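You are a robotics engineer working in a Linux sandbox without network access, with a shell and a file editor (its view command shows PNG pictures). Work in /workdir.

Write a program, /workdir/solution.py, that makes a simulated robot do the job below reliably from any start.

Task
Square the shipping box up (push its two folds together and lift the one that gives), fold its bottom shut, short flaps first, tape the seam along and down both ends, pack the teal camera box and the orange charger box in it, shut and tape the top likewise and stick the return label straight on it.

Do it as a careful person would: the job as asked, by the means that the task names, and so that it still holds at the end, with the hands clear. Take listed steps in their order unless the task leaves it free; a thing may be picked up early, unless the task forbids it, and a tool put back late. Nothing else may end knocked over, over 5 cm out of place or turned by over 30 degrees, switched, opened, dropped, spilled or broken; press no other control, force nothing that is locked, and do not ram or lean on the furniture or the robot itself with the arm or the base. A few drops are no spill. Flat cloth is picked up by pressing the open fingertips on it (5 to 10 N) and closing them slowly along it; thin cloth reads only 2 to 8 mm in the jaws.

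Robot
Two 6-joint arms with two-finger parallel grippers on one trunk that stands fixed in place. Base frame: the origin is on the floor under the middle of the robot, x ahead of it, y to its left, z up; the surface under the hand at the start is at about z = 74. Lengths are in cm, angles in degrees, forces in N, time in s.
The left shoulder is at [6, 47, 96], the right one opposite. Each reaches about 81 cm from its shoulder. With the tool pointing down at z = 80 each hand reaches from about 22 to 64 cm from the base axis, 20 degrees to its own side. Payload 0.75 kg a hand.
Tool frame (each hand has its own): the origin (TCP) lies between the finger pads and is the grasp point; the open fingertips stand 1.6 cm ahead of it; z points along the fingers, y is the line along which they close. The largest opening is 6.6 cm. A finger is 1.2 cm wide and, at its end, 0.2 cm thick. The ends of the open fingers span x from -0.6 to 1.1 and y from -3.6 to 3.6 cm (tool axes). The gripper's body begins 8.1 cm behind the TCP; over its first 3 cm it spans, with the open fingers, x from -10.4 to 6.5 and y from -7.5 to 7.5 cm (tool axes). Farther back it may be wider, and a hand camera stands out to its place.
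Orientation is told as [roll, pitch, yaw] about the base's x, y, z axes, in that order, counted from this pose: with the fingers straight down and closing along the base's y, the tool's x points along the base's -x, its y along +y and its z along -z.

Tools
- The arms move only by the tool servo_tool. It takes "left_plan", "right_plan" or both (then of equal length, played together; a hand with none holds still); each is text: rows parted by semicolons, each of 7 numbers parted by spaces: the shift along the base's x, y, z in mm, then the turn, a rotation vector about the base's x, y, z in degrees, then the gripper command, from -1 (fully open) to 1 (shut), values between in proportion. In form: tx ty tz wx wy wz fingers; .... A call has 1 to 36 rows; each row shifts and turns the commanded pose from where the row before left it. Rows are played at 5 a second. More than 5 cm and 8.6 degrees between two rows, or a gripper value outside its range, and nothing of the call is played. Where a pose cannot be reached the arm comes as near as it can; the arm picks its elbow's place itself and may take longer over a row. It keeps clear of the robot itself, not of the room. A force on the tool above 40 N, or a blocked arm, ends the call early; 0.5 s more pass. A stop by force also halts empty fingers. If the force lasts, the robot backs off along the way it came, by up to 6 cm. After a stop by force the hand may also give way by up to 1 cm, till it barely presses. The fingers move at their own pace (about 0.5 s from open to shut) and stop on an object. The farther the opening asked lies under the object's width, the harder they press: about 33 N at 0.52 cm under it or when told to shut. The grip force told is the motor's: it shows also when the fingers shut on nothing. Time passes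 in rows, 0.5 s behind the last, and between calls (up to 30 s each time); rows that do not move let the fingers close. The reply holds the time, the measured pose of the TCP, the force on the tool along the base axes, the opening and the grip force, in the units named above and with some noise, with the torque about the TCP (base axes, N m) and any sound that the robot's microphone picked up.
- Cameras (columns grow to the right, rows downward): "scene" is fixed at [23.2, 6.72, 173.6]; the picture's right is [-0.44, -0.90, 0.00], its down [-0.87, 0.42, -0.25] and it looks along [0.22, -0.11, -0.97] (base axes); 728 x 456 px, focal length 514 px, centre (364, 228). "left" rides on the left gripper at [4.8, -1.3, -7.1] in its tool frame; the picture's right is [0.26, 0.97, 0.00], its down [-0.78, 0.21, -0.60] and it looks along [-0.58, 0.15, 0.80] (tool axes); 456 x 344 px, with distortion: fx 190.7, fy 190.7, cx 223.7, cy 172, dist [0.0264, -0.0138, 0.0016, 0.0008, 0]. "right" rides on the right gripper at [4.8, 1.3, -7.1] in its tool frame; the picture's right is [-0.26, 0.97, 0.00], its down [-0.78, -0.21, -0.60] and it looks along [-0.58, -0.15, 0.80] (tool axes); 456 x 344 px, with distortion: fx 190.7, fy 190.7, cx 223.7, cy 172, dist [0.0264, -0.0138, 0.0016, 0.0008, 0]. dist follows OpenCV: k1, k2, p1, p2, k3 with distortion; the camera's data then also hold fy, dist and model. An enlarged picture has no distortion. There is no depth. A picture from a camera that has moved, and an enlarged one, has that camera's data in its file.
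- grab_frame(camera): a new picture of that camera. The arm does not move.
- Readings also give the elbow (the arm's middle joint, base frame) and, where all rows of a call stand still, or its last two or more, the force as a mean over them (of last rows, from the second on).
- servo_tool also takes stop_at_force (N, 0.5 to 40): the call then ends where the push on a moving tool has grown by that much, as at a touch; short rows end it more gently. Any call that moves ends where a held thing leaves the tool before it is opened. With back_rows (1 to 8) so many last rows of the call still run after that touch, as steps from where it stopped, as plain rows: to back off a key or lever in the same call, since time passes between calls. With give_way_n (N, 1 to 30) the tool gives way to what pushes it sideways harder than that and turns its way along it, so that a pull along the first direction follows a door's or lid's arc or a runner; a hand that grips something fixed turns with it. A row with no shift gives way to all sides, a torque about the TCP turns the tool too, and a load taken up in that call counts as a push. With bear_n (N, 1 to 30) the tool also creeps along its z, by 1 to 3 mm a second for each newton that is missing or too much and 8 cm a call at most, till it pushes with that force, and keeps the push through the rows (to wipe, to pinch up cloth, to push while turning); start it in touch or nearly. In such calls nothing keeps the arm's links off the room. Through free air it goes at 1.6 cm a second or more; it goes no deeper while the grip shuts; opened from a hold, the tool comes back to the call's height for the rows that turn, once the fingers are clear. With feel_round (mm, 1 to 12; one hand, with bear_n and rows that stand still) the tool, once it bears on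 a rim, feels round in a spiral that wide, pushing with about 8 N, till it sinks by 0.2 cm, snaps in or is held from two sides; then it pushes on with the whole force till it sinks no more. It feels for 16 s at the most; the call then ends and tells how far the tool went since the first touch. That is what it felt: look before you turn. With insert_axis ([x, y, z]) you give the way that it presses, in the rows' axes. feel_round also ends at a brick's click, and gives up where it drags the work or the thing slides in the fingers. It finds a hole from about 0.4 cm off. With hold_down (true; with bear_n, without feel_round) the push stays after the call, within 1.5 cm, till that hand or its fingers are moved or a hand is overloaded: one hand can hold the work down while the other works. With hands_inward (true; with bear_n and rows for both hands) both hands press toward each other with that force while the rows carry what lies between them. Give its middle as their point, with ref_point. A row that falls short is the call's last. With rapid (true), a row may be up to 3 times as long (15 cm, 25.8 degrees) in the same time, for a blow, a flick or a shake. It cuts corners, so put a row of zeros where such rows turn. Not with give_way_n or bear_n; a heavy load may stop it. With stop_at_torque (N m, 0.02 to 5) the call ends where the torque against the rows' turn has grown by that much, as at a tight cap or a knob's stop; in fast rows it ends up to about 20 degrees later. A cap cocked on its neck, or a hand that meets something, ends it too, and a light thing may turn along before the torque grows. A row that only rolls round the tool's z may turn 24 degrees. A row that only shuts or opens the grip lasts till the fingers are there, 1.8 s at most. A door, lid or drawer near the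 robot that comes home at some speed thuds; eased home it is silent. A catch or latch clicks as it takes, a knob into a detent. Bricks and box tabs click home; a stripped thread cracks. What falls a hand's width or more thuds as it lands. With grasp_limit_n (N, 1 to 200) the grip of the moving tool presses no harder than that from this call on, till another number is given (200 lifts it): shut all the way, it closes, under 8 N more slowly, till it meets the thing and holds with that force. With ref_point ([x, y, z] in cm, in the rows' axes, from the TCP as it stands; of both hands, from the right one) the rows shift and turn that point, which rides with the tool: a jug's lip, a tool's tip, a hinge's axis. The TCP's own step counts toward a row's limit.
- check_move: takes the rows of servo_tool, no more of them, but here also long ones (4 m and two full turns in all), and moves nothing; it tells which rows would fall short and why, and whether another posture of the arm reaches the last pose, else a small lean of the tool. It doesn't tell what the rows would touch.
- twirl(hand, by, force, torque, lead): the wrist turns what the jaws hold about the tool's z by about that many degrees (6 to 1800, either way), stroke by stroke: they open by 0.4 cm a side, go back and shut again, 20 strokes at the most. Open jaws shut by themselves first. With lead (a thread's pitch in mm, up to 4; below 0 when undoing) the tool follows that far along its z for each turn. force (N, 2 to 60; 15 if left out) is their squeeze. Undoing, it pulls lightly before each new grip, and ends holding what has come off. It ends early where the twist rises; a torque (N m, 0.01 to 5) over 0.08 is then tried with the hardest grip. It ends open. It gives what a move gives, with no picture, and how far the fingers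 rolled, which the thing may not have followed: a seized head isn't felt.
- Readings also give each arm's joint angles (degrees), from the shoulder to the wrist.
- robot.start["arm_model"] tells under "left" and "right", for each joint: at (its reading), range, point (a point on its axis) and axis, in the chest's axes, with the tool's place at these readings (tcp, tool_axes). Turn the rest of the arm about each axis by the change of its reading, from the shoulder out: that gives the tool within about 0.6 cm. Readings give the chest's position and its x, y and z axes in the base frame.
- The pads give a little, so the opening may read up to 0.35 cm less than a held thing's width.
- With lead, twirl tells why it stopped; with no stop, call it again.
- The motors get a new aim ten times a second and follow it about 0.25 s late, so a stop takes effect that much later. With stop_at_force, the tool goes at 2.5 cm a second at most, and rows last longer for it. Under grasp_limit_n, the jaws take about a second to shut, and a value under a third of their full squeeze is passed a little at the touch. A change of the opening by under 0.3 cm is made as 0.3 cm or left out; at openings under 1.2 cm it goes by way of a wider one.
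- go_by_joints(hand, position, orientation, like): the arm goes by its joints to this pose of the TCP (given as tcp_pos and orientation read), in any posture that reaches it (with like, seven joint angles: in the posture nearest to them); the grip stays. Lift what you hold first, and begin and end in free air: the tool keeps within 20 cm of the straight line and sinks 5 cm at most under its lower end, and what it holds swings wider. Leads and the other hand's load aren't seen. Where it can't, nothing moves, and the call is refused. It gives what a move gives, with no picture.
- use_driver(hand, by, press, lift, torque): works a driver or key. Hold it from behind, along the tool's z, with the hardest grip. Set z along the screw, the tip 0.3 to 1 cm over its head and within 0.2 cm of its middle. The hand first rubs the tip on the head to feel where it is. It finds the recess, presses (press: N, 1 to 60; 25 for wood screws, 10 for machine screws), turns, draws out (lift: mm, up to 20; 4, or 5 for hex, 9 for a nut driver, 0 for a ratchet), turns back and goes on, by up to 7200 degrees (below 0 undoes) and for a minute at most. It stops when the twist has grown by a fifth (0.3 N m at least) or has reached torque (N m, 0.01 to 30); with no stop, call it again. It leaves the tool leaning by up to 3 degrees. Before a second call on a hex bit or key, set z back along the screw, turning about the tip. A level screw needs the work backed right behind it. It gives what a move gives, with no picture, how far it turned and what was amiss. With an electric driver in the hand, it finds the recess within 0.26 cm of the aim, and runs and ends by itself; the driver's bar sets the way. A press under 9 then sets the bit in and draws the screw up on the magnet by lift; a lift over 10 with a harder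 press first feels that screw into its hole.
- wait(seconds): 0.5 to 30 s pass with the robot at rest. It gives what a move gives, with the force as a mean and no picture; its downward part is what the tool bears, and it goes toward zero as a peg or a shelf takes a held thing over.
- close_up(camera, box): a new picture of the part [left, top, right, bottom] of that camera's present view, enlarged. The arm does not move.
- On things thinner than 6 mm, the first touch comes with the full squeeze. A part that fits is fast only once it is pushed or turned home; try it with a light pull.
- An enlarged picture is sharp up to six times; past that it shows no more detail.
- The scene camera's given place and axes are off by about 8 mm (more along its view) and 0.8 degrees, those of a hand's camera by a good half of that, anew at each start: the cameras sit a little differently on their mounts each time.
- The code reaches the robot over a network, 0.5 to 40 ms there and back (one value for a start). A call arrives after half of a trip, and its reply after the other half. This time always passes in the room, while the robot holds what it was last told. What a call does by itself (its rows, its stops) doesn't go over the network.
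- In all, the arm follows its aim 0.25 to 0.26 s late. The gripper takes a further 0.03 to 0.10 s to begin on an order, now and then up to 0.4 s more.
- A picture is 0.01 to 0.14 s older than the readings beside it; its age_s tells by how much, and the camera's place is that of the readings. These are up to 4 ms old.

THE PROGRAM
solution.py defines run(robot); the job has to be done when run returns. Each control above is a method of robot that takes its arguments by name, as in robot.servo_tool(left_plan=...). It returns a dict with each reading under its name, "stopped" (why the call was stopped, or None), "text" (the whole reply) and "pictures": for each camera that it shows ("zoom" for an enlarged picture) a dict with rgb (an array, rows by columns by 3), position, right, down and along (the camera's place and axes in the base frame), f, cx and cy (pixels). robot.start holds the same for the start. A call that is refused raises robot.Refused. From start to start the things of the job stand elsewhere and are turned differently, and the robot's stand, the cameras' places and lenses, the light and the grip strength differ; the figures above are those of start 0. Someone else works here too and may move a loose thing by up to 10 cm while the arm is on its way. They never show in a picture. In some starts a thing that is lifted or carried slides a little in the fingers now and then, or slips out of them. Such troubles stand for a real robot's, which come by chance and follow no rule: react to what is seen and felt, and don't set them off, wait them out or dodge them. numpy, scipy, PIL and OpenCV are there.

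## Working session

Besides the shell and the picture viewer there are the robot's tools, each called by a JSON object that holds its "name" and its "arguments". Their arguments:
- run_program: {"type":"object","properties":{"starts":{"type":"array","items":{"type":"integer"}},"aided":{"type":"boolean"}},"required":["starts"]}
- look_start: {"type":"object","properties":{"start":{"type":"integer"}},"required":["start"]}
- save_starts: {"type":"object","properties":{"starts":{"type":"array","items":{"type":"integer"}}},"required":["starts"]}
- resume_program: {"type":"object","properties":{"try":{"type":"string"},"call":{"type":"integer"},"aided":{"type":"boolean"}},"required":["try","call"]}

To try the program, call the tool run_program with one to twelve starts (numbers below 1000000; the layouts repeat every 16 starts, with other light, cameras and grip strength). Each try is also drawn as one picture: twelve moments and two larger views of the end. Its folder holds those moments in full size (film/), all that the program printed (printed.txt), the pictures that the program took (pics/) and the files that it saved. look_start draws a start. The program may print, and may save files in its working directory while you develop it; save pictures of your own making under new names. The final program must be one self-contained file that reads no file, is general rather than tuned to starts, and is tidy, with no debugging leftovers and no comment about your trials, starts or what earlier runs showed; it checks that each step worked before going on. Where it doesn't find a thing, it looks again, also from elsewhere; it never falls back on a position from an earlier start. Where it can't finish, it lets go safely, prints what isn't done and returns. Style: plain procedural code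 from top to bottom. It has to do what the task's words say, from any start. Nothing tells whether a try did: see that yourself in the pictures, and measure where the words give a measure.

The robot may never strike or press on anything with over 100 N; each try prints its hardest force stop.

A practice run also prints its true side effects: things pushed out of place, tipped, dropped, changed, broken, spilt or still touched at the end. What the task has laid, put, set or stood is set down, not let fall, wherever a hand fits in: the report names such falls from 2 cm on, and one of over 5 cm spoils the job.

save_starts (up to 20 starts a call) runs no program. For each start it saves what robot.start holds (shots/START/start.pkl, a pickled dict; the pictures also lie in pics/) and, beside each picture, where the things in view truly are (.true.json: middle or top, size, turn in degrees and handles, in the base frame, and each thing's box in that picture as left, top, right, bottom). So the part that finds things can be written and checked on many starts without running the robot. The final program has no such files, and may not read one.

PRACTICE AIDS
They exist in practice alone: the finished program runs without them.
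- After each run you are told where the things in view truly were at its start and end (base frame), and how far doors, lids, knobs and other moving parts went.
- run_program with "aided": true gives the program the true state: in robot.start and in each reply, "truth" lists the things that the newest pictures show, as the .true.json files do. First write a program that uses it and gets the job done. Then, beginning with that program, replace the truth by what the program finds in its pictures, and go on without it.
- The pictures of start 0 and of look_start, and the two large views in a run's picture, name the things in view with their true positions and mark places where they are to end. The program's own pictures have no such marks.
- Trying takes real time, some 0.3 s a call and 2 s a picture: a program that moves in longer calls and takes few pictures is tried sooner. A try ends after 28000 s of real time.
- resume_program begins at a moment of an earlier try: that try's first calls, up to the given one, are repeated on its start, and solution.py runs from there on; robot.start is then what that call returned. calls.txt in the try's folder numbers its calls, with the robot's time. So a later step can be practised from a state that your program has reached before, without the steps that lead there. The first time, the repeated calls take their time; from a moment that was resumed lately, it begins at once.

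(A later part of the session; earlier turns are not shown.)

```bash
cd /workdir; cat dev/core.py
```

```text
import math

import cv2
import numpy as np
from scipy import ndimage, optimize
from scipy.spatial.transform import Rotation

HANDS = ('left', 'right')
SIDE = {'left': 1, 'right': -1}
X, Y, Z = np.eye(3)
DOWN = np.diag([-1., 1., -1.])
FREE = np.zeros(3)
EMPTY = (0., FREE, FREE)                    # a hand's load: its weight, its middle and the point that it pushes with
OPEN, SHUT = -1., 1.
TIP = 1.6                                   # fingertips ahead of the TCP
BULK = np.array([(-10.4, 0, -8.1), (-10.4, 0, -11.1), (6.5, 0, -8.1), (0, 7.5, -11.1), (0, -7.5, -11.1), (0, 0, -20)])    # the hand's outline
FINGERS = np.array([(x * (.7 + .2 * back), y * (3.6 + .4 * back), TIP - back) for x in (1, -1) for y in (1, -1) for back in range(10)])
OUTLINE = np.vstack([FINGERS, BULK, [(x, side * y, z) for x, y in ((-10.4, 2.5), (-6, 2.5), (-2, 7.5), (2, 7.5))
                                     for side in (1, -1) for z in (-8.1, -11.1)]])
UPPER, FORE, WRIST, CRANK = 30.585, 30., 20., 11.23
LOWEST = np.array([-175, -104, 2, -175, -105, -175.])
HIGHEST = np.array([175, 70, 178, 175, 126, 175.])
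HOME = np.array([15., -19., 102.])                   # shoulder and elbow angles of an arm held high at its side
INWARD = np.array([48., -24., 100.])                 # and of one held high toward the middle
FRICTION = np.array([.2, .48, .48, .2, .24, .2])     # degrees that a moving joint trails its aim
SAG = np.array([0, .02, .012, .02, .02, 0])          # degrees per cm of lever under gravity
GIVE = np.array([.5, .27, .21, .7, .45, 5.]) / 100     # degrees that a joint yields per N cm
S = {}                                      # what the program knows at the moment


class Amiss(Exception):
    """A step has not done what it should."""


# ---------------------------------------------------------------- geometry

def expect(good, trouble):
    if not good:
        raise Amiss(trouble)


def sin(a):
    return np.sin(np.radians(a))


def cos(a):
    return np.cos(np.radians(a))


def unit(v):
    return np.array(v, float) / np.linalg.norm(v)


def wrap(a, period=360.):
    return (a + period / 2) % period - period / 2


def heading(a):
    return np.array([cos(a), sin(a), 0.])


def bearing(v):
    return math.degrees(math.atan2(v[1], v[0]))


def turn(axis, degrees):
    x, y, z = unit(axis)
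    k = np.array([[0, -z, y], [z, 0, -x], [-y, x, 0]])
    return np.eye(3) + sin(degrees) * k + (1 - cos(degrees)) * k @ k


def turn_between(a, b):
    return Rotation.from_matrix(b @ a.T).as_rotvec(degrees=True)


def between(a, b, part):
    return a[0] + (b[0] - a[0]) * part, Rotation.from_rotvec(turn_between(a[1], b[1]) * part, degrees=True).as_matrix() @ a[1]


def tool(z, x=None, y=None):
    """Tool axes with the fingers along z, and the tool's x or y as near as can be to the one given."""
    z = unit(z)
    if x is None:
        x = np.cross(y, z)
    x = unit(x - z * (np.array(x) @ z))
    return np.column_stack([x, np.cross(z, x), z])


def at_tip(point, axes):
    return np.array(point, float) - TIP * axes[:, 2]


def gap(width):
    return 1 - 2 * width / 6.6


# ---------------------------------------------------------------- the arms' model

def chain(hand, q):
    """Joint points, joint axes, TCP and tool axes at these joint angles."""
    s = SIDE[hand]
    shoulder = S['shoulder'][hand]
    m = turn(Z, -s * q[0])
    axes = [-s * Z, m[:, 1], m[:, 1]]
    elbow = shoulder + UPPER * m @ [sin(q[1] + CRANK), 0, cos(q[1] + CRANK)]
    m = m @ turn(Y, q[1] + q[2])
    axes.append(-s * m[:, 2])
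    wrist = elbow + FORE * m[:, 2]
    m = m @ turn(Z, -s * q[3])
    axes.append(m[:, 1])
    m = m @ turn(Y, q[4])
    axes.append(-s * m[:, 2])
    m = m @ turn(Z, -s * q[5])
    return np.array([shoulder, shoulder, elbow, wrist, wrist, wrist]), np.array(axes), wrist + WRIST * m[:, 2], m


def solve(hand, pos, axes, near=None):
    """Joint angles for a pose: the posture nearest to near, else both postures; None where it is out of reach."""
    s = SIDE[hand]
    d = pos - WRIST * axes[:, 2] - S['shoulder'][hand]
    reach = np.linalg.norm(d)
    if not 5 < reach < UPPER + FORE - .1:
        return None
    slope = math.degrees(math.acos(d[2] / reach))
    q1 = slope - CRANK - math.degrees(math.acos((UPPER ** 2 + reach ** 2 - FORE ** 2) / (2 * UPPER * reach)))
    q2 = slope - q1 + math.degrees(math.acos((FORE ** 2 + reach ** 2 - UPPER ** 2) / (2 * FORE * reach)))
    m = (turn(Z, bearing(d)) @ turn(Y, q1 + q2)).T @ axes
    q3, q4, q5 = -s * bearing(m[:, 2]), math.degrees(math.acos(np.clip(m[2, 2], -1, 1))), -s * bearing([-m[2, 0], m[2, 1]])
    both = np.array([[-s * bearing(d), q1, q2, q3, q4, q5], [-s * bearing(d), q1, q2, wrap(q3 + 180), -q4, wrap(q5 + 180)]])
    if near is None:
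        return both
    both = near + wrap(both - near)
    return both[np.abs(both - near).sum(1).argmin()]


def slack(q):
    """How many degrees the joints stay from their ends."""
    return -99. if q is None else min((q - LOWEST).min(), (HIGHEST - q).min(), q[2] - 27)


def trace(hand, poses, q):
    """The least slack of the joints, and of the hand to the robot's own base, on the way through these poses from posture q."""
    least = slack(q)
    for a, b in zip(poses, poses[1:]):
        count = 1 + int(max(np.linalg.norm(b[0] - a[0]) / 3, np.linalg.norm(turn_between(a[1], b[1])) / 8))
        for k in range(count):
            pos, axes = between(a, b, (k + 1) / count)
            q, last = solve(hand, pos, axes, q), q
            if q is None:
                return -99.
            if pos[0] < 40 and pos[2] < 92:
                pos, axes = chain(hand, q - S['offset'][hand])[2:]
            x, _, z = (pos + BULK @ axes.T).T
            least = min(least, slack(q), 45 - np.abs(q - last).max(), 6 * np.max([x - 18, z - 87.5, (x + .65 * z - 72.6) / 1.2], axis=0).min())
    return least


def posture(hand, poses):
    """The posture at the first of these poses from which the arm gets through them best, and its slack."""
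    both = solve(hand, *poses[0][:2])
    if both is None:
        return None, -99.
    slacks = [trace(hand, poses, q) for q in both]
    best = np.argmax([min(least, 12) - .01 * np.abs(q - S['joints'][hand]).sum() for q, least in zip(both, slacks)])
    return both[best], slacks[best]


def leaning(hand, tip, axes, spare=3):
    """These tool axes, leant toward the shoulder as far as it takes to bring the fingertips to tip."""
    about = np.cross(tip - S['shoulder'][hand], Z)
    for angle in range(0, 70, 2):
        leant = turn(about, angle) @ axes
        if posture(hand, [(at_tip(tip, leant), leant)])[1] > spare:
            return leant
    return axes


# ---------------------------------------------------------------- the readings

def call(name, **arguments):
    try:
        reply = getattr(S['robot'], name)(**arguments)
    except S['robot'].Refused as refusal:
        raise Amiss(refusal) from None
    if 'left_tcp_pos' in reply:
        S['now'] = reply
        S['heard'] += str(reply.get('heard') or '')
    return reply


def reading(hand, reply=None):
    """The TCP and the tool axes as they are read."""
    reply = reply or S['now']
    return (np.array(reply[hand + '_tcp_pos'], float),
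            Rotation.from_euler('xyz', reply[hand + '_orientation'], degrees=True).as_matrix() @ DOWN)


def joints(hand):
    return np.delete(np.array(S['now'][hand + '_joint angles'], float), 2) + S['offset'][hand]


def pose(hand):
    """The TCP and the tool axes, put right by what is known of the joints' zero points."""
    q = joints(hand)
    (pos, axes), true, read = reading(hand), chain(hand, q)[2:], chain(hand, q - S['offset'][hand])[2:]
    return pos + true[0] - read[0], true[1] @ read[1].T @ axes


def force(hand):
    return np.array(S['now'][hand + '_contact_force'], float)


def opening(hand):
    return S['now'][hand + '_width']


def resync(hand):
    """After a stop the commanded pose is the one that is read."""
    S['aim'][hand], S['goal'][hand], S['joints'][hand] = reading(hand), pose(hand), joints(hand)
    S['lead'][hand], S['push'][hand] = np.zeros(6), FREE


def begin(robot):
    start = robot.start
    S.update(robot=robot, now=start, heard='', held={}, aim={}, goal={}, joints={}, lead={}, push={}, grip=dict.fromkeys(HANDS, OPEN))
    S['first'] = {name: value for name, value in start.items() if name.startswith(HANDS)}
    S['shoulder'] = {hand: np.array(start['chest position']) + start['arm_model'][hand]['point'][1] for hand in HANDS}
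    S['offset'] = dict.fromkeys(HANDS, np.zeros(6))
    S['load'] = dict.fromkeys(HANDS, EMPTY)
    S['cameras'] = start['pictures']
    S['mount'] = dict.fromkeys(S['cameras'], np.zeros(6))
    for hand in HANDS:
        resync(hand)


# ---------------------------------------------------------------- moving the soft arms

def aim_for(hand, pos, axes, push):
    """The command that brings a soft arm to this pose and makes it push there with this force."""
    last = S['joints'][hand]
    q = solve(hand, pos, axes, last)
    if q is None:
        return pos, axes
    points, joint_axes, tcp, m = chain(hand, q)
    weight, middle, nose = S['load'][hand]
    own, load, levers = (np.cross(joint_axes, tcp + m @ at - points) for at in (FREE, middle, nose))
    change = q - last + .3 * GIVE * (levers @ (push - S['push'][hand]))
    S['joints'][hand], S['push'][hand] = q, push
    S['lead'][hand] = np.clip(S['lead'][hand] + 3 * change, -FRICTION, FRICTION)
    return chain(hand, q - S['offset'][hand] + S['lead'][hand] + SAG * own[:, 2] + GIVE * (levers @ push + weight * load[:, 2]))[2:]


def row_to(hand, pos, axes, grip, push):
    aim = aim_for(hand, pos, axes, push)
    shift, twist = aim[0] - S['aim'][hand][0], turn_between(S['aim'][hand][1], aim[1])
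    part = min(1., 4.95 / max(np.linalg.norm(shift), 1e-9), 8.5 / max(np.linalg.norm(twist), 1e-9))
    S['aim'][hand] = (S['aim'][hand][0] + part * shift,
                      Rotation.from_rotvec(part * twist, degrees=True).as_matrix() @ S['aim'][hand][1])
    S['goal'][hand], S['grip'][hand] = (pos, axes), grip
    return ' '.join('%.3f' % v for v in (*(10 * part * shift), *(part * twist), grip))


def move(step=3.5, twist=7., left=None, right=None, **options):
    """Take one hand or both through lists of (TCP, axes, grip, push); what is None or left out stays as it is."""
    ways = {hand: way for hand, way in zip(HANDS, (left, right)) if way}
    last = {hand: (*S['goal'][hand], S['grip'][hand], S['push'][hand]) for hand in ways}
    rows = []
    for i in range(max(len(way) for way in ways.values())):
        ends, count = {}, 1
        for hand, way in ways.items():
            given = (*way[min(i, len(way) - 1)], None, None, None)
            ends[hand] = [old if new is None else new for old, new in zip(last[hand], given)]
            count = max(count, np.linalg.norm(ends[hand][0] - last[hand][0]) / step,
                        np.linalg.norm(turn_between(last[hand][1], ends[hand][1])) / twist,
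                        np.linalg.norm(ends[hand][3] - last[hand][3]) / 4)
        count = math.ceil(count - 1e-6)
        for k in range(1, count + 1):
            rows.append({hand: (*between(last[hand], end, k / count), end[2], last[hand][3] + (end[3] - last[hand][3]) * k / count)
                         for hand, end in ends.items()})
        last = ends
    for first in range(0, len(rows), 36):
        reply = call('servo_tool', **{hand + '_plan': ';'.join(row_to(hand, *row[hand]) for row in rows[first:first + 36])
                                      for hand in ways}, **options)
        if reply['stopped'] or 'out of reach' in reply['text']:
            for hand in ways:
                resync(hand)
            if reply['stopped']:
                raise Amiss(reply['stopped'])
            break


def go(hand, pos=None, axes=None, grip=None, push=None, **options):
    move(**{hand: [(pos, axes, grip, push)]}, **options)


def shift(hand, by, **options):
    go(hand, S['goal'][hand][0] + by, **options)


def creep(hand, pos, way):
    """Take a short step to pos, allowing along this way for what the hand has been off its last goal."""
    go(hand, pos + way * np.clip(.8 * (S['goal'][hand][0] - pose(hand)[0]) @ way, -.3, .3), step=.4)


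def touch(hand, way=-Z, reach=4., step=.25):
    """Feel along this way in short steps till the hand is held up; gives the TCP there."""
    behind, borne = [], []
    for _ in range(int(reach / step)):
        shift(hand, step * way)
        behind.append((S['goal'][hand][0] - pose(hand)[0]) @ way)
        borne.append(-force(hand) @ way)
        hard = borne[-1] > 20 or len(borne) > 2 and borne[-1] > max(borne[-2] + 8, 13)
        if hard or behind[-1] - min(behind) > .25 and borne[-1] > max(min(borne) + 4, 10):
            shift(hand, -way * behind[-1])
            return S['goal'][hand][0]
    raise Amiss('the hand met nothing')


def set_grip(hand, grip, rows=3, **options):
    move(**{hand: [(None, None, grip)] * rows}, **options)


def pinch(hand, least, most, what):
    """Shut the fingers, and see that they hold something between so thin and so thick."""
    if S['grip'][hand] != SHUT:
        set_grip(hand, SHUT, 5)
    expect(least < opening(hand) < most, 'the fingers missed ' + what)


def trim(*hands):
    """Let the hands come to rest in free air, and take what they are off their goals for a drift of the commanded pose."""
    call('wait', seconds=.5)
    for hand in hands:
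        (pos, axes), goal, aim = pose(hand), S['goal'][hand], S['aim'][hand]
        S['aim'][hand] = aim[0] + pos - goal[0], axes @ goal[1].T @ aim[1]


# ---------------------------------------------------------------- changing postures

def glide(**targets):
    """Take the arms to these joint angles, each joint turning evenly."""
    count = max(math.ceil(np.abs(q - S['joints'][hand]).max() / 12) for hand, q in targets.items())
    ways = {hand: [chain(hand, S['joints'][hand] + (q - S['joints'][hand]) * (k + 1) / count)[2:] for k in range(count)]
            for hand, q in targets.items() if np.abs(q - S['joints'][hand]).max() > 1}
    if ways:
        move(**ways, step=4.5, twist=8)


def by_joints(hand, q):
    """Send the arm to these joint angles; tells whether it went."""
    like = q - S['offset'][hand]
    pos, axes = chain(hand, like)[2:]
    try:
        call('go_by_joints', hand=hand, position=pos.tolist(), like=np.insert(like, 2, 0).tolist(),
             orientation=Rotation.from_matrix(axes @ DOWN).as_euler('xyz', degrees=True).tolist())
    except Amiss:
        return False
    resync(hand)
    S['aim'][hand] = pos, axes
    return True


def swing(hand, q):
    """At the high place, turn the wrist to these angles; a flip is made by the joints, with the wrist nearly straight."""
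    twist, bend, roll = S['joints'][hand][3:]
    if bend * q[4] < 0 or abs(twist - q[3]) > 100:
        zero = S['offset'][hand][4]
        glide(**{hand: np.append(HOME, (twist, zero + math.copysign(15, bend), roll))})
        any(by_joints(hand, np.append(HOME, (q[3], zero + math.copysign(bent, q[4]), q[5]))) for bent in (12, 6, 20))
    glide(**{hand: np.append(HOME, q[3:])})


def parked(hand):
    return np.abs(S['joints'][hand][:3] - HOME).max() < 2


def park(*hands):
    glide(**{hand: np.append(HOME, S['joints'][hand][3:]) for hand in hands})


def ready(**ways):
    """By way of the high place at their sides, bring hands to the first of these poses, in the posture that suits the rest."""
    postures = {hand: posture(hand, way)[0] for hand, way in ways.items()}
    expect(all(q is not None for q in postures.values()), 'the work is out of reach')
    park(*ways)
    for hand, q in postures.items():
        swing(hand, q)
    glide(**postures)
    trim(*ways)


def let_go(*hands):
    """Set down what is held, draw the hands back and up from the work, and park them.

    What a hand has set down or lost is from then on expected under that hand."""
    hands, ways = hands or HANDS, {}
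    for hand in hands:
        if hand in S['held']:
            if opening(hand) > 1:
                go(hand, push=FREE)
                touch(hand, reach=30, step=.7)
            name, S['load'][hand] = S['held'].pop(hand), EMPTY
            S['at'][name] = np.append(pose(hand)[0][:2], S['table']), S['at'][name][1]
        if not parked(hand):
            (pos, axes), width = pose(hand), opening(hand)
            back = pos - 5 * axes[:, 2] + Z
            ways[hand] = [(pos, axes, gap(min(width + 1.5, 6.6)) if width > .1 else None, FREE)] * 3 + [(back,), (back + 7 * Z,)]
    if ways:
        move(**ways, step=1.5)
    park(*hands)
```

```bash
cd /workdir; sed -n 228,400p dev/steps.py
```

```text
def carry(to, yaw):
    """Pinch the right short flap of the empty, open box and stand the box elsewhere."""
    c, u, v = frame()
    box_at, hold = way_of_box(to, yaw), -11.2 * u - 2 * v + (S['box']['rim'] + 4.5) * Z

    def carried(axes, part, up=0.):
        place, along = box_at(part)
        m = turn(Z, bearing(along) - bearing(u))
        return place + m @ hold + up * Z, m @ axes
    axes = max((tool(lean(v, 22), y=side * u) for side in (1, -1)),
               key=lambda axes: posture('right', [carried(axes, part) for part in (0, .3, .6, 1)])[1])
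    way = [carried(axes, part, 1.2) for part in np.linspace(0, 1, 7)]
    ready(right=[(c + hold - 8 * axes[:, 2], axes), *way])
    still_there(BOX)
    move(right=[(None, None, OPEN), carried(axes, 0)], step=2)
    pinch('right', *CARD, 'the short flap')
    move(right=way, step=1.2, twist=4)
    S['at'][BOX] = to, yaw
    move(right=[carried(axes, 1, -.2)], step=.4)
    set_grip('right', gap(4))
    shift('right', -8 * S['goal']['right'][1][:, 2])


def turn_over(to, yaw):
    """Hold the box between both hands by its long walls and roll it half round, its open end swinging toward the robot."""
    c, u, v = frame()
    corners = np.array([side * 11.2 * u + z * Z for side in (1, -1) for z in (-11.5, 6.8)])

    def holding(hand, part, a, out, up):
        across, tilt = heading(bearing(v) + wrap(yaw - bearing(u)) * part), np.interp(a, (0, 180), (13, -13))
        axes = turn(across, a + 20) @ tool(-SIDE[hand] * across * cos(tilt) - Z * sin(tilt), x=Z)
        return at_tip(c + (to - c) * part + (up - (corners @ turn(v, a)[2]).min()) * Z + SIDE[hand] * (8.2 + out) * across, axes), axes

    def both(places, squeeze=0., **options):
        move(**{hand: [(*holding(hand, *place), OPEN, -squeeze * SIDE[hand] * frame()[2]) for place in places] for hand in HANDS}, **options)
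    rolling = [(1, a, 0, .8) for a in range(0, 181, 10)]
    ready(**{hand: [holding(hand, *place) for place in ((0, 0, 2, 8), (0, 0, 0, 0), *rolling)] for hand in HANDS})
    still_there(BOX)
    both([(0, 0, 2, 4), (0, 0, .8, 0)], step=2)
    both([(0, 0, 0, 0)], step=.4)
    both([(0, 0, 0, 0), (0, 0, 0, .8)], 10, step=.4)
    S['at'][BOX] = to, yaw
    for k in range(0, len(rolling), 5):
        both(rolling[k:k + 5], 10, step=1.2, twist=5)
    S['box'] = dict(rim=UPRIGHT, wall=90, flaps=FLAT, taped=False, passes=0)
    both([(1, 180, 0, -.7)], 10, step=.4)
    both([(1, 180, *off) for off in ((0, -.7), (1.5, 0), (2, 6), (7, 14))], step=1.2)


# ---------------------------------------------------------------- folding the flaps

def crease_short_flaps(to, yaw):
    """Pinch both short flaps, pull the box square in its place, and bend them in so far that they keep it square."""
    (c, u, _), rim, flaps = frame(), S['box']['rim'], S['box']['flaps']
    first, skew, spin = dict(zip(HANDS, flaps[1::2])), S['box']['wall'] - 90, wrap(yaw - bearing(u))

    def holding(hand, part, a, back=0., up=0.):
        along = turn(Z, spin * part) @ u
        across = turn(Z, skew * (1 - part)) @ np.cross(along, Z)
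        m = turn(across, SIDE[hand] * a)
        axes = tool(lean(-SIDE[hand] * across, 50 if hand == 'left' else 36), x=Z)
        hinge = c + (to - c) * part + SIDE[hand] * 11.2 * along + (2.7 + SIDE[hand] * .5) * across + (rim + up) * Z
        return hinge + m @ (6 * Z - back * axes[:, 2]), m @ axes
    ways = {hand: [holding(hand, 0, a, 7), holding(hand, 0, a)] + [holding(hand, *place, 0, up) for *place, up in
                                                                   ((0, a, .4), (1, a, .4), (1, a, 0), *((1, k, 0) for k in (10, 20, 32)))]
            for hand, a in first.items()}
    ready(**ways)
    still_there(BOX)
    move(**{hand: [(None, None, OPEN), way[1]] for hand, way in ways.items()}, step=2)
    move(**{hand: [(None, None, SHUT)] * 4 for hand in HANDS})
    for hand in HANDS:
        pinch(hand, *CARD, 'a short flap')
    move(**{hand: way[2:5] for hand, way in ways.items()}, step=.7, twist=3)
    S['at'][BOX] = to, yaw
    for k in (5, 6, 7):
        move(**{hand: [(*way[k], None, -3 * SIDE[hand] * heading(yaw))] for hand, way in ways.items()}, step=.4, twist=3)
    call('wait', seconds=3)
    S['box'].update(wall=90, flaps=(flaps[0], 18, flaps[2], 18))
    move(**{hand: [(*holding(hand, 1, 18), None, FREE), *[(None, None, gap(4))] * 3, holding(hand, 1, 18, 7)] for hand in HANDS}, step=1.5, twist=4)


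def on_short_flap(hand, c, u, rim, a, off=0., hold=False):
    """The pose and push of a hand whose shut fingertips bear on its short flap at angle a, or stand off it.

    A hand that is to hold the flap ends near the hinge and leant back, out of the long flaps' way."""
    out = SIDE[hand] * u
    if hold:
        a = min(a, 124)
        radius, slant = np.interp(a, (0, 40, 100), (7, 6, 4.3)), np.interp(a, (0, 100), (30, 44))
    else:
        radius = np.interp(a, (0, 40), (6.4, 5.2) if hand == 'left' else (6.6, 5.5))
        slant = np.interp(a, (0, 90, 150), (30, 22, 0) if hand == 'left' else (8, 12, 0))
    outer = out * cos(a) + Z * sin(a)
    tip = c + 11.2 * out + (2.5 + .7 * hold) * np.cross(u, Z) + (rim - .3) * Z + radius * (Z * cos(a) - out * sin(a)) + (.6 + off) * outer
    axes = tool(lean(-out, slant), x=-out)
    if hand == 'right':
        axes = turn(u, -np.interp(a, (0, 80, 120), (28, 12, 0))) @ axes
    axes = leaning(hand, tip, axes)
    return at_tip(tip, axes), axes, None, -outer * (0 if off else np.interp(a, (0, 12, 40, 90), (2, 6, 5.5, 3)))


def fold_short_flaps(hold):
    """Push both short flaps in at once, so far down into the box that they spring back to about level.

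    With hold, the near flap meets what is packed before that, and the left hand stays on it."""
    (c, u, _), rim, flaps = frame(), S['box']['rim'], S['box']['flaps']
    first = dict(zip(HANDS, np.clip(flaps[1::2], 0, 90)))
    at = lambda hand, a, off=0.: on_short_flap(hand, c, u, rim, max(a, first[hand]), off, hold and hand == 'left')
    angles = range(0, 151, 10)
    ready(**{hand: [(at(hand, 0, 4)[0] + 3 * Z, at(hand, 0, 7)[1])] + [at(hand, a) for a in angles] for hand in HANDS})
    still_there(BOX)
    move(**{hand: [(*at(hand, 0, 4)[:2], SHUT), at(hand, 0, 1)] for hand in HANDS}, step=1.5)
    for part in (angles[:4], angles[4:10], angles[10:]):
        move(**{hand: [at(hand, a) for a in part] for hand in HANDS}, step=.7)
    S['box']['flaps'] = (flaps[0], 96, flaps[2], 96)
    call('wait', seconds=20)
    move(**{hand: [at(hand, a, .1) for a in (140, 120, 100, 90)] + [at(hand, 90, 6), at(hand, 80, 10)]
            for hand in HANDS[hold:]}, step=1.5)
    if hold:
        go('left', push=-11 * Z)


def long_flaps():
    return dict(left=S['box']['flaps'][2], right=S['box']['flaps'][0])


def pinching(hand, c, u, rim, style, a, back=0.):
    """The pose in which a hand has its long flap, standing at angle a, between the fingers."""
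    roll, slant = style
    m, axes = turn(u, -SIDE[hand] * a), tool(lean(-u, slant), x=roll * u)
    return c + (2.8 + 4 * SIDE[hand]) * u + SIDE[hand] * 8.2 * np.cross(u, Z) + rim * Z + m @ (5.5 * Z - back * axes[:, 2]), m @ axes


def pinch_long_flaps(then, to, yaw):
    """Pinch long flaps and slide the box to its place, ready to bend them to these angles.

    Gives a function for a hand's pose there, with its flap at some angle."""
    (c, u, _), rim, angles = frame(), S['box']['rim'], long_flaps()
    styles, ways, box_at = {}, {}, way_of_box(to, yaw)
    for hand in then:
        choices = {style: [pinching(hand, c, u, rim, style, angles[hand], 7)]
                   + [pinching(hand, *box_at(part), rim + up, style, angles[hand])
                      for part, up in ((0, 0), *((k / 5, .5) for k in range(6)), (1, 0))]
                   + [pinching(hand, to, heading(yaw), rim, style, a) for a in np.linspace(angles[hand], then[hand], 5)]
                   for style in ((1, 12), (1, 6), (1, 28), (-1, 28))}
        styles[hand] = max(choices, key=lambda style: min(posture(hand, choices[style])[1], 14))
        ways[hand] = choices[styles[hand]]
    ready(**ways)
    still_there(BOX)
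    move(**{hand: [(None, None, OPEN), way[1]] for hand, way in ways.items()}, step=2)
    move(**{hand: [(None, None, SHUT)] * 4 for hand in ways})
    for hand in ways:
        pinch(hand, *CARD, 'a long flap')
    move(**{hand: way[2:9] for hand, way in ways.items()}, step=.7, twist=3)
    S['at'][BOX] = to, yaw
    return lambda hand, a, back=0.: pinching(hand, to, heading(yaw), rim, styles[hand], a, back)


def spread_long_flaps(to, yaw, most=None):
    """Slide the box to its place by its long flaps; with most, bend them outward so far, so that a hand fits in between."""
    angles = long_flaps()
    far = {hand: min(a, most or a) for hand, a in angles.items()}
    rest = {hand: .55 * far[hand] + .45 * a for hand, a in angles.items()}
    at = pinch_long_flaps(far, to, yaw)
    move(**{hand: [at(hand, a) for a in (*np.linspace(angles[hand], far[hand], 5), *np.linspace(far[hand], rest[hand], 3))]
            for hand in HANDS}, step=.6, twist=4)
    S['box']['flaps'] = (rest['right'], S['box']['flaps'][1], rest['left'], S['box']['flaps'][3])
    move(**{hand: [(None, None, gap(4.5))] * 3 + [at(hand, rest[hand], 7)] for hand in HANDS}, step=2)


def on_long_flap(hand, c, u, rim, a, off=0.):
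    """The pose and push of a hand whose shut fingertips bear on its long flap at angle a, or stand off it."""
    out = SIDE[hand] * np.cross(u, Z)
```

```bash
cd /workdir; cat dev/job.py; cat dev/see.py
```

```text
FLAT_HEADINGS = (96, 90, 84)


# ---------------------------------------------------------------- places for the work

def room_for(wish, yaws, clear, borne, wrists=()):
    """The box's place and heading, near those wished for, at which there is room for a piece of work.

    Given in the box's axes are points that have to stay clear, to lie on the table, and to be reached by the left wrist."""
    places = np.append(wish, S['table']) + grid(14, .5)

    def costs(yaw):
        at = lambda points: places[:, None] + np.reshape(points, (-1, 3)) @ [heading(yaw), heading(yaw - 90), Z]
        x, y, z = np.moveaxis(at(clear) - S['table'] * Z, -1, 0)
        lacks = (x + 1 - S['foot'](y) - .7 * z, (2 - apart(at(clear), LABEL)) * (z < 9), (1.5 - apart(at(clear), GUN)) * (z < 7),
                 (21 - x) * (z < 10), S['near'] + 1 - at(borne)[..., 0], np.linalg.norm(at(wrists) - S['shoulder']['left'], axis=-1) - 57)
        return np.linalg.norm(places[:, :2] - wish, axis=1) + .3 * abs(yaw - yaws[0]) + 6 * sum(lack.max(1, initial=0) for lack in lacks)
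    yaw = min(yaws, key=lambda yaw: costs(yaw).min())
    return places[costs(yaw).argmin()], yaw


def flat_room(wish, yaws, wedging):
    """Where the flat box has room for a finger to get under its flap, or for its folds to be pushed."""
    rim = [(11, 0, 0), (11, 6, 0), *((along, 13.1, 0) for along in (11, 2, -8, -18, -27))]
    if wedging:
        return room_for(wish, yaws, rim + [(-16, -21, 5)], [(-16, -14.3, 0)], [(12.9, 0, 17.7)])
    return room_for(wish, yaws, rim + [(-30, 3, 0), (-31.5, 5, 4), (19, 5.5, 7), (19, 10, 8), (25, 1, 3), (-3, -19, 5)], [(-16, -5, 0), (-8.3, -9, 0)],
                    [(12.9, 0, 17.7), (10.1, -5.4, 17.1)])


def standing_room(wish, yaw, clear=(), wrists=(), borne=22.4):
    return room_for(wish, (yaw,), rectangle(22.4, 16.4, 0) + list(clear), rectangle(borne, 8, 0), wrists)


def folding_place():
    return standing_room((42, -6), 160, borne=17)


def taping_place():
    rim = S['box']['rim']
    return standing_room((42, -11) if rim > UPRIGHT else (44, -11.5), 174, clear=[(-24, 0, rim + 6), (21, 0, 0)])


def off_by(name, to, yaw):
    """How far a thing is from this pose, with 3 degrees counting as a centimetre."""
    return max(np.linalg.norm((S['at'][name][0] - to)[:2]), abs(wrap(S['at'][name][1] - yaw, 180)) / 3)


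# ---------------------------------------------------------------- the job

def make_room():
    """Set the small boxes aside where they are in the way of the work."""
    for name in sorted(SIZES, key=lambda name: -S['at'][name][0][1]):
        c, u, v = see_item(name)
        length, width, _ = SIZES[name]
        if c[1] - abs(u[1]) * length / 2 - abs(v[1]) * width / 2 < 22 or apart(c, LABEL) < 7:
            places = np.array([(x, y, S['table']) for x in np.arange(max(S['near'] + 5, 30), 52) for y in np.arange(28, 40)])
            spots = places[:, None] + rectangle(width, length, 0)
            room = np.minimum.reduce([apart(spots, TEAL if name == ORANGE else ORANGE).min(1) - 3, apart(spots, LABEL).min(1) - 5,
                                      S['far left'] - places[:, 1] - 7])
            to = places[np.argmin(np.linalg.norm(places[:, :2] - [36, 28], axis=1) + .3 * np.linalg.norm(places - c, axis=1)
                                  - 8 * np.minimum(room, 0))]
            set_aside(name, to, 90)
            see_item(name)
            expect(off_by(name, to, 90) < 4, 'the %s is not where it was to be set' % name)
    see_box()


def slide_flat(to, yaw, stay=False):
    """Slide the flat box to this place; with stay, the left hand goes on holding it there."""
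    for near in (1.8, 2.2, 3):
        pinned = drag_flat(to, yaw) and stay
        if pinned:
            see_box(free=('right',))
            if off_by(BOX, to, yaw) < near:
                return
        let_go()
        see_box()
        if not stay and off_by(BOX, to, yaw) < near:
            return
    raise Amiss('the flat box does not slide to its place')


def loosen_creases():
    """Slide the flat box to where both hands can work on it, and bend a flap up to lift its upper wall by."""
    if long_flaps()['left'] > -55:
        to, yaw = flat_room((43.5, -3), FLAT_HEADINGS, False)
        slide_flat(*flat_room(to[:2], (yaw, *FLAT_HEADINGS, 102, 108), True), stay=True)
        bend_back_flap()
        see_box()
    expect(long_flaps()['left'] <= -55, 'the flap does not stand up')


def square_up():
    for _ in range(4):
        if S['box']['wall'] < 20:
            c, yaw = S['at'][BOX]
            to, yaw = flat_room(c[:2], (np.clip(yaw, 84, 98), *FLAT_HEADINGS), False)
            if off_by(BOX, to, yaw) > (2 if S['box']['wall'] < 7 else 4):
                slide_flat(to, yaw)
        if S['box']['wall'] < 7:
            crack_walls()
            see_box()
        if 7 <= S['box']['wall'] < 70:
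            push_folds()
            see_box()
    expect(70 <= S['box']['wall'] <= 110, 'the box is not square')


def stand_box():
    if not S['box']['rim']:
        stand_up(*standing_room((39, -6), 83))
        see_box()
    to, yaw = folding_place()
    if off_by(BOX, to, yaw) > 4:
        carry(to, yaw)
        see_box()
    expect(off_by(BOX, to, yaw) < 5, 'the box does not stand in its place')


def fold_bottom_short_flaps():
    near, far = S['box']['flaps'][1::2]
    if max(near, far) < 12 or near < 50 and far < 30 and off_by(BOX, *folding_place()) > 2:
        crease_short_flaps(*folding_place())
        see_box()
    if min(S['box']['flaps'][1::2]) < 86:
        fold_short_flaps(False)
        see_box()
    expect(min(S['box']['flaps'][1::2]) >= 86, 'a short flap has sprung up')


def tape():
    """With the left hand on the shut flaps, tape the seam."""
    see_box(free=('right',))
    expect(long_flaps()['right'] >= 70, 'the long flaps are not shut')
    ran = use_gun(tape_seam)
    S['box'].update(flaps=CLOSED, taped=S['box']['taped'] or ran > 0)
    move(left=[(None, None, None, FREE), (S['goal']['left'][0] + 4 * Z + 4 * frame()[2],)])
    if np.linalg.norm(S['strayed'][0]) > 3.5 or abs(S['strayed'][1]) > 20:
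        use_gun(lambda: True)
    see_box()
    expect(S['box']['taped'], 'no tape shows on the seam')
    S['box']['passes'] += ran
    expect(is_sealed(), 'the tape has not run all the way')


def seal_bottom():
    shut_bottom(*taping_place())
    tape()


def turn_upright():
    if S['box']['rim'] > UPRIGHT:
        clear = [(-8.5, 17, 4), (-8.5, 22, 4), (-2, 22, 5), (13, 0, 0)]
        turn_over(*room_for((38, -8), (178, 182), rectangle(22.4, 16.4, 0) + clear, rectangle(17, 8, 0), [(10.7, 8.2, 35.4)]))
        see_box()


def open_top():
    spread_long_flaps(*standing_room((S['near'] + 13, 1), 180, clear=[(15, 0, 0)], wrists=[(-1.1, 3.8, 24)]), -62)
    see_box()
    expect(max(long_flaps().values()) < -12, 'the long flaps stand in the way')


def pack_item(name, slot, height=0.):
    if not is_packed(name):
        pack(name, slot, height)
        see_box()
        expect(is_packed(name), 'the %s is not in the box' % name)


def pack_teal():
    pack_item(TEAL, 4.8)


def pack_orange():
    """Pack the orange box beside the teal one; on top of it, if that has come to lie so that it leaves no room."""
    span = span_inside(TEAL)
    room = {slot: min(max(span[0] - slot, slot - span[1]), 3) if span else 3 for slot in (-1.1, -3.5, 4.8)}
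    slot = max(room, key=room.get)
    pack_item(ORANGE, slot, HEIGHTS[TEAL] * (room[slot] < 2.3))


def seal_top():
    to, yaw = taping_place()
    if off_by(BOX, to, yaw) > 1.5 and max(long_flaps().values()) < 35:
        spread_long_flaps(to, yaw)
        see_box()
    shut_top()
    tape()


def put_label():
    see(LABEL, ('scene', 'left'), ('left',))
    if label_waits() is not False:
        stick_label(take_label())
    park(*HANDS)
    see_box()
    askew = label_on_box()
    expect(askew is not None, 'the label does not show on the box')
    if askew > 10:
        print('The label lies askew by %.0f degrees.' % askew)


JOB = ((survey, 'find the things'), (make_room, 'make room'), (loosen_creases, 'loosen the creases'), (square_up, 'square the box up'),
       (stand_box, 'stand it on end'), (fold_bottom_short_flaps, 'fold the short bottom flaps'), (seal_bottom, 'shut and tape the bottom'),
       (turn_upright, 'turn the box over'), (open_top, 'open the top'), (pack_teal, 'pack the teal camera box'),
       (pack_orange, 'pack the orange charger box'), (seal_top, 'shut and tape the top'), (put_label, 'stick the label on'))


def attempt(step, times=4):
    """Try a step a few times, letting go and looking at the box anew after each trouble; tells whether it worked."""
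    for tries in range(times):
        try:
            if tries:
                let_go()
                if step not in (survey, let_go):
                    see_box()
            step()
            return True
        except (Amiss, ValueError, cv2.error) as trouble:
            print('Trouble:', trouble)
    return False


def run(robot):
    begin(robot)
    for k, (step, _) in enumerate(JOB):
        if not attempt(step):
            print('Not done:', '; '.join(what for _, what in JOB[k:]))
            break
    attempt(let_go)
BOX, TEAL, ORANGE, LABEL, GUN = 'shipping box', 'teal camera box', 'orange charger box', 'return label', 'tape gun'
CAMERAS = ('scene', *HANDS)
ON_FLAPS, UPRIGHT = 18.1, 10.3              # the height of the box's upper rim as it stands on its open flaps, and upright
FLOOR = .7                                  # the height of its floor
SIZES = {TEAL: (11.5, 5, 4.2), ORANGE: (9, 5, 3.4)}
HEIGHTS = {TEAL: 4.2, ORANGE: 3.4, LABEL: 7.6, GUN: 5.8}
RADIUS = {BOX: 22, TEAL: 13, ORANGE: 13, LABEL: 14, GUN: 20}
ENOUGH = {BOX: .17, TEAL: .22, ORANGE: .22, LABEL: .22, GUN: .2}      # how clearly a thing's edges have to show
FOOTPRINTS = {LABEL: [((2.9, 0), (5.3, 5.9), 0), (0, (5.7, 3.8), 0)], GUN: [((3.7, -1.1), 0, 5.4)]}    # middle, half size, round rim


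# ---------------------------------------------------------------- where the things are

def shape_of(name):
    if name == BOX:
        return box_shape(S['box'])
    if name in SIZES:
        length, width, height = SIZES[name]
        return shaped(slab((-length / 2, length / 2), (-width / 2, width / 2), (0, height)))
    return label_feeder() if name == LABEL else tape_gun()


def frame(name=BOX):
    """A thing's place on the table, its own level x axis, and the level axis to the right of that."""
    c, yaw = S['at'][name]
    return c, heading(yaw), heading(yaw - 90)


def middle_of(name):
    c, u, _ = frame(name)
    if name != BOX:
        return c + 4 * Z
    return c + .8 * S['box']['rim'] * Z if S['box']['rim'] else c + 8 * (Z * sin(S['box']['wall']) - u * cos(S['box']['wall']))


def apart(points, name):
    """How far these points are from a thing's footprint; below zero inside it."""
    c, u, v = frame(name)
    gaps = []
    for middle, half, rim in FOOTPRINTS.get(name) or [(0, np.array(SIZES[name][:2]) / 2, 0)]:
        beyond = np.abs((points - c) @ np.column_stack([u, v]) - middle) - half
        gaps.append(np.linalg.norm(np.maximum(beyond, 0), axis=-1) + np.minimum(beyond.max(-1), 0) - rim)
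    return np.min(gaps, axis=0)


def table_shade(shot):
    if 'shade' not in shot:
        seen = colours(shot, np.array([44, 0, S['table']]) + grid(45, 1.5))
        wood = seen[np.abs(seen[:, 1] - .4) < .2]
        shot['shade'] = np.median(wood, axis=0) if len(wood) else np.array([5, .38, 0])
    return shot['shade']


def coloured(name, shots):
    """A test that tells at which places the top of a small box would show its colour, or the white of glare."""
    def test(places):
        tops = places[:, None] + grid(1.4, 1.4) + SIZES[name][2] * Z
        votes = np.zeros(len(places), bool)
        for shot in shots:
            light, red, _ = np.moveaxis(colours(shot, tops) - table_shade(shot), -1, 0)
            votes |= (red < -.4 if name == TEAL else (red > .15) | (red > -.45) & (light > .2)).sum(1) >= 3
        others = [other for other in (LABEL, TEAL, ORANGE) if other != name and other in S['found']]
        return votes & np.all([places[:, 0] < S['foot'](places[:, 1])] + [apart(places, other) > 1.5 for other in others], axis=0)
    return test


def read_walls(shots, c, yaw):
    """Set the walls' angle that suits the pictures best; gives the box's place with it."""
    slides = np.arange(-5, 5.1, .25)[:, None] * heading(yaw)
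    angles = [a for a in S['box']['wall'] + np.arange(-20, 20.1, 2) if a > 2]
    fits = np.array([sum(match(shots, shape, c, yaw, level, slides)[0] for level in (1, 2))
                     for a in angles for shape in [box_shape(dict(S['box'], wall=a))]])
    i, j = np.unravel_index(fits.argmax(), fits.shape)
    S['box']['wall'] = angles[i]
    return c + slides[j]


def read_flap(shots, c, yaw, k):
    """Set the angle of a flap that suits best what the box's other edges leave unexplained."""
    box = S['box']
    faces = box_faces(box)
    others = faces[:4 + k] + faces[5 + k:]
    shots = [without(shot, shaped(faces, others), c, yaw) for shot in shots]

    def fit(flaps):
        faces = box_faces(dict(box, flaps=flaps))
        shape = shaped(faces, faces[4 + k:5 + k])
        likely = 3 * np.exp(-((flaps[k] - box['flaps'][k]) / 20) ** 2)
        return likely + sum(match(shots, shape, c, yaw, level)[2][0] for level in (1, 2))
    box['flaps'] = max(((*box['flaps'][:k], a, *box['flaps'][k + 1:]) for a in range(-111, 150 if k % 2 else 105, 3)), key=fit)


def tape_shows(shots, c, yaw):
    """Tell whether a strip of tape lies flat along the seam."""
    found = [locate(shots, shaped([], tape_edges(S['box']['rim'] + up)), c, yaw, 1.5, 5) for up in (-.2, .15, .5)]
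    return any(clear > .43 and abs((at - c) @ heading(yaw - 90)) < 2 for at, _, clear, _ in found)


def find(name, shots, reach, turns, flaps=None):
    """Look for a thing in these pictures, near where it should be; tells whether it shows clearly.

    With flaps, the angles of the box's walls and of these of its flaps are read, too."""
    before, fits = S['box'], []
    skewed = () if flaps is None or before['taped'] else {None: (5, 20, 40, 80), ON_FLAPS: (65, 115), UPRIGHT: ()}[before['rim']]
    for wall in (before['wall'], *skewed):
        S['box'] = dict(before, wall=wall)
        c, yaw, clear, seen = locate(shots, shape_of(name), *S['at'][name], reach, turns, coloured(name, shots) if name in SIZES else None)
        if name == LABEL:
            alone = locate(shots, shaped(label_sheet(7.55)), c, yaw, 3, 35)
            c, yaw, clear, seen = max((c, yaw, clear, seen), alone, key=lambda fit: fit[2])
        if flaps is not None:
            for _ in range(2):
                c, yaw, *_ = locate(shots, shape_of(name), read_walls(shots, c, yaw), yaw, 1, 4)
            S['box']['taped'] = min(before['flaps'][::2]) > 20 and tape_shows(shots, c, yaw)
            for k in flaps:
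                if S['box']['taped']:
                    S['box']['flaps'] = CLOSED
                elif k % 2 == 0 or max(S['box']['flaps'][::2]) < 35:
                    read_flap(shots, c, yaw, k)
            c, yaw, clear, seen = locate(shots, shape_of(name), c, yaw, 1, 2)
        fits.append((clear * (seen * len(shots) > .5), (c, yaw), S['box']))
        if fits[-1][0] > ENOUGH[name] + .06:
            break
    clear, place, box = max(fits, key=lambda fit: fit[0])
    if clear < ENOUGH[name]:
        S['box'] = before
        return False
    S['at'][name], S['box'] = place, box
    S['found'].add(name)
    return True


def views(point, radius, cameras, free):
    """Ever more pictures of a place: by these cameras, by the others, then by the free hands from other places."""
    shots = []
    for k, group in enumerate((cameras, [camera for camera in CAMERAS if camera not in cameras], ('scene', *free), ('scene', *free))):
        for hand in free * (k > 1):
            peer(hand, point, (HOME, INWARD)[k - 2])
        if set(group) & set(free):
            call('wait', seconds=.5)
        shots += filter(None, [look(camera, point, radius + 4 * k) for camera in group])
        if group and shots:
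            yield shots


def see(name, cameras=('scene',), free=(), reach=11.5, turns=25, flaps=None):
    """Find a thing anew; those of the cameras that ride on free hands are first turned toward it."""
    point = middle_of(name)
    for hand in free:
        if hand in cameras:
            peer(hand, point)
    for k, shots in enumerate(views(point, RADIUS[name], cameras, free)):
        if find(name, shots, reach + (8 if name in SIZES else 2) * k, min(turns * (1 + k), max(turns, 90)), flaps):
            return frame(name)
    raise Amiss('the %s is not to be seen' % name)


def is_sealed():
    return S['box']['passes'] >= 1


def see_box(free=HANDS):
    """Find the box and, till it is sealed, how its walls and flaps stand; a flap that a hand holds down is taken to be shut."""
    flaps = (2,) if not S['box']['rim'] else (0, 2, 1, 3) if free == HANDS else (0,)
    return see(BOX, ('scene', *free), free, flaps=None if is_sealed() else flaps)


def see_item(name):
    return see(name, ('scene', 'left'), ('left',), turns=90)


def see_gun():
    """Find the tape gun; if the robot has had it, note how far it has come to lie from its own place."""
    see(GUN, ('scene', 'right'), ('right',))
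    if S['home']:
        S['strayed'], S['home'] = [now - was for now, was in zip(S['at'][GUN], S['home'])], None


def still_there(name, *cameras):
    """Make sure that a thing has not been moved while the arms were on their way."""
    c, yaw = S['at'][name]
    shots = list(filter(None, [look(camera, middle_of(name), RADIUS[name]) for camera in cameras or ('scene',)]))
    if shots:
        here, _, clear, seen = locate(shots, shape_of(name), c, yaw, 1.5, 4)
        if clear > ENOUGH[name] and np.linalg.norm(here - c) < (1.3 if name == BOX else .7) or seen * len(shots) < .4:
            return
        if name in SIZES or find(name, shots, 11.5, 25) and np.linalg.norm(S['at'][name][0] - c) > 1.3:
            raise Amiss('the %s has been moved' % name)
        S['at'][name] = c, yaw


def follow(name, *cameras):
    """Take up a small shift of a thing that the hands are working on, if the pictures show it."""
    shots = list(filter(None, [look(camera, middle_of(name), RADIUS[name]) for camera in cameras]))
    if shots:
        find(name, shots, 3, 6)
    return frame(name)


def span_inside(name):
    """From where to where along the open shipping box a small box shows its colour in there; None if it doesn't."""
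    c, yaw = S['at'][BOX]
    m, screens = turn(Z, yaw), shaped(box_faces(S['box']))[0]
    points = np.array([(s, t, FLOOR + HEIGHTS[name]) for s in np.arange(-10, 10.1, .5) for t in np.arange(-7, 7.1, .5)])
    shown = np.zeros(len(points), bool)
    for shot in filter(None, [look(camera, middle_of(BOX), RADIUS[BOX]) for camera in CAMERAS]):
        red = colours(shot, c + points @ m.T)[:, 1] - table_shade(shot)[1]
        shown |= in_sight(points, screens, (shot['eye'] - c) @ m) & (red < -.7 if name == TEAL else red > .5)
    return tuple(np.percentile(points[shown, 0], (4, 96))) if shown.sum() > 50 else None


def is_packed(name):
    """Tell whether a small box lies in the shipping box; if it doesn't show in there, find it."""
    if span_inside(name):
        return True
    c, u, v = frame()
    off = see_item(name)[0] - c
    return abs(off @ u) < 10 and abs(off @ v) < 6


def label_waits():
    """Tell whether the white label shows on its dark feeder."""
    c, u, _ = frame(LABEL)
    for shots in views(middle_of(LABEL), RADIUS[LABEL], ('scene',), ()):
        lights = np.concatenate([colours(shot, c + 2 * u + 7.5 * Z + grid(3, .5))[:, 0] - table_shade(shot)[0] for shot in shots])
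        if np.isfinite(lights).sum() > 15:
            return bool(np.nanmedian(lights) > -.4)
    return None


def label_on_box():
    """By how many degrees the label is seen to lie askew on the box; None where it doesn't show there."""
    c, u, v = frame()
    middle, sheet = c - 4.2 * v, shaped(label_sheet(S['box']['rim'] + .2))
    for shots in views(middle_of(BOX), RADIUS[BOX], CAMERAS, HANDS):
        at, yaw, clear, _ = locate(shots, sheet, middle, bearing(u), 5, 35)
        if clear > ENOUGH[LABEL] + .1:
            return abs(yaw - bearing(u))
    return None


def table_edge(shots, c, out):
    """How far along this direction from the base axis the table is seen to reach, from c on."""
    offsets = np.arange(2, 45, .3)
    points = c + offsets[:, None, None] * out + np.arange(-20, 20.1)[:, None] * np.cross(out, Z)
    woody = np.hstack([np.exp(-(((colours(shot, points) - table_shade(shot)) / [.7, .14, .1]) ** 2).sum(-1)) for shot in shots])
    last = np.cumsum(np.nansum(woody - .3, axis=1) - .1).argmax()
    step = np.nansum(woody[:-4] - woody[4:], axis=1) * (np.abs(offsets[2:-2] - offsets[last]) < 6)
    return c @ out + offsets[step.argmax() + 2 if step.max() > 10 else last]


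def survey():
    """Learn the cameras' and the arms' errors, and find the table, the flat box, the small boxes and the label."""
    earlier = calibrate()
    plane = np.linalg.lstsq(S['leaflet'] * [0, 1, 1] + X, S['leaflet'][:, 0], rcond=None)[0]
    S.update(table=74., found=set(), strayed=(FREE, 0.), home=None, foot=np.poly1d([plane[1], plane[0] + 74 * plane[2]]))
    S['box'] = dict(rim=None, wall=3.2, flaps=FLAT, taped=False, passes=0)
    left, middle = np.array([46, 18, 74.]), np.array([45, -11, 74.])
    S['at'] = {BOX: (middle, 90), LABEL: (left + 12 * X, 0), TEAL: (left - 5 * X, 0), ORANGE: (left - 7 * X, 0),
               GUN: (np.array([47, -51, 74.]), 10)}
    peer('left', left)
    peer('right', middle)
    call('wait', seconds=.5)
    shots = list(filter(None, [look(*view) for view in (('scene', left, 27), ('left', left, 29), ('scene', middle, 27), ('right', middle, 29))]))
    for name, reach, turns in ((BOX, 18, 35), (LABEL, 20, 40), (TEAL, 24, 90), (ORANGE, 24, 90)):
        if not find(name, shots, reach, turns):
            see(name, CAMERAS, HANDS, reach, turns)
    S['near'], S['far left'] = -table_edge(shots, np.array([40, 0, 74.]), -X), table_edge(shots, left + 6 * X, Y)
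    nudges = (grid(.45, .15)[:, None] + np.arange(-1.3, 1.31, .1)[:, None] * Z).reshape(-1, 3)
    fits = dict.fromkeys(S['found'], 0.)
    for shot in map(dict, shots + earlier):
        for name in fits:
            fits[name] += match([shot], shape_of(name), *S['at'][name], 2, nudges)[2]
    best = {name: nudges[fit.argmax()] for name, fit in fits.items()}
    S['table'] += np.median([nudge[2] for nudge in best.values()])
    for name, (c, yaw) in S['at'].items():
        S['at'][name] = np.append((c + best.get(name, 0))[:2], S['table']), yaw
```

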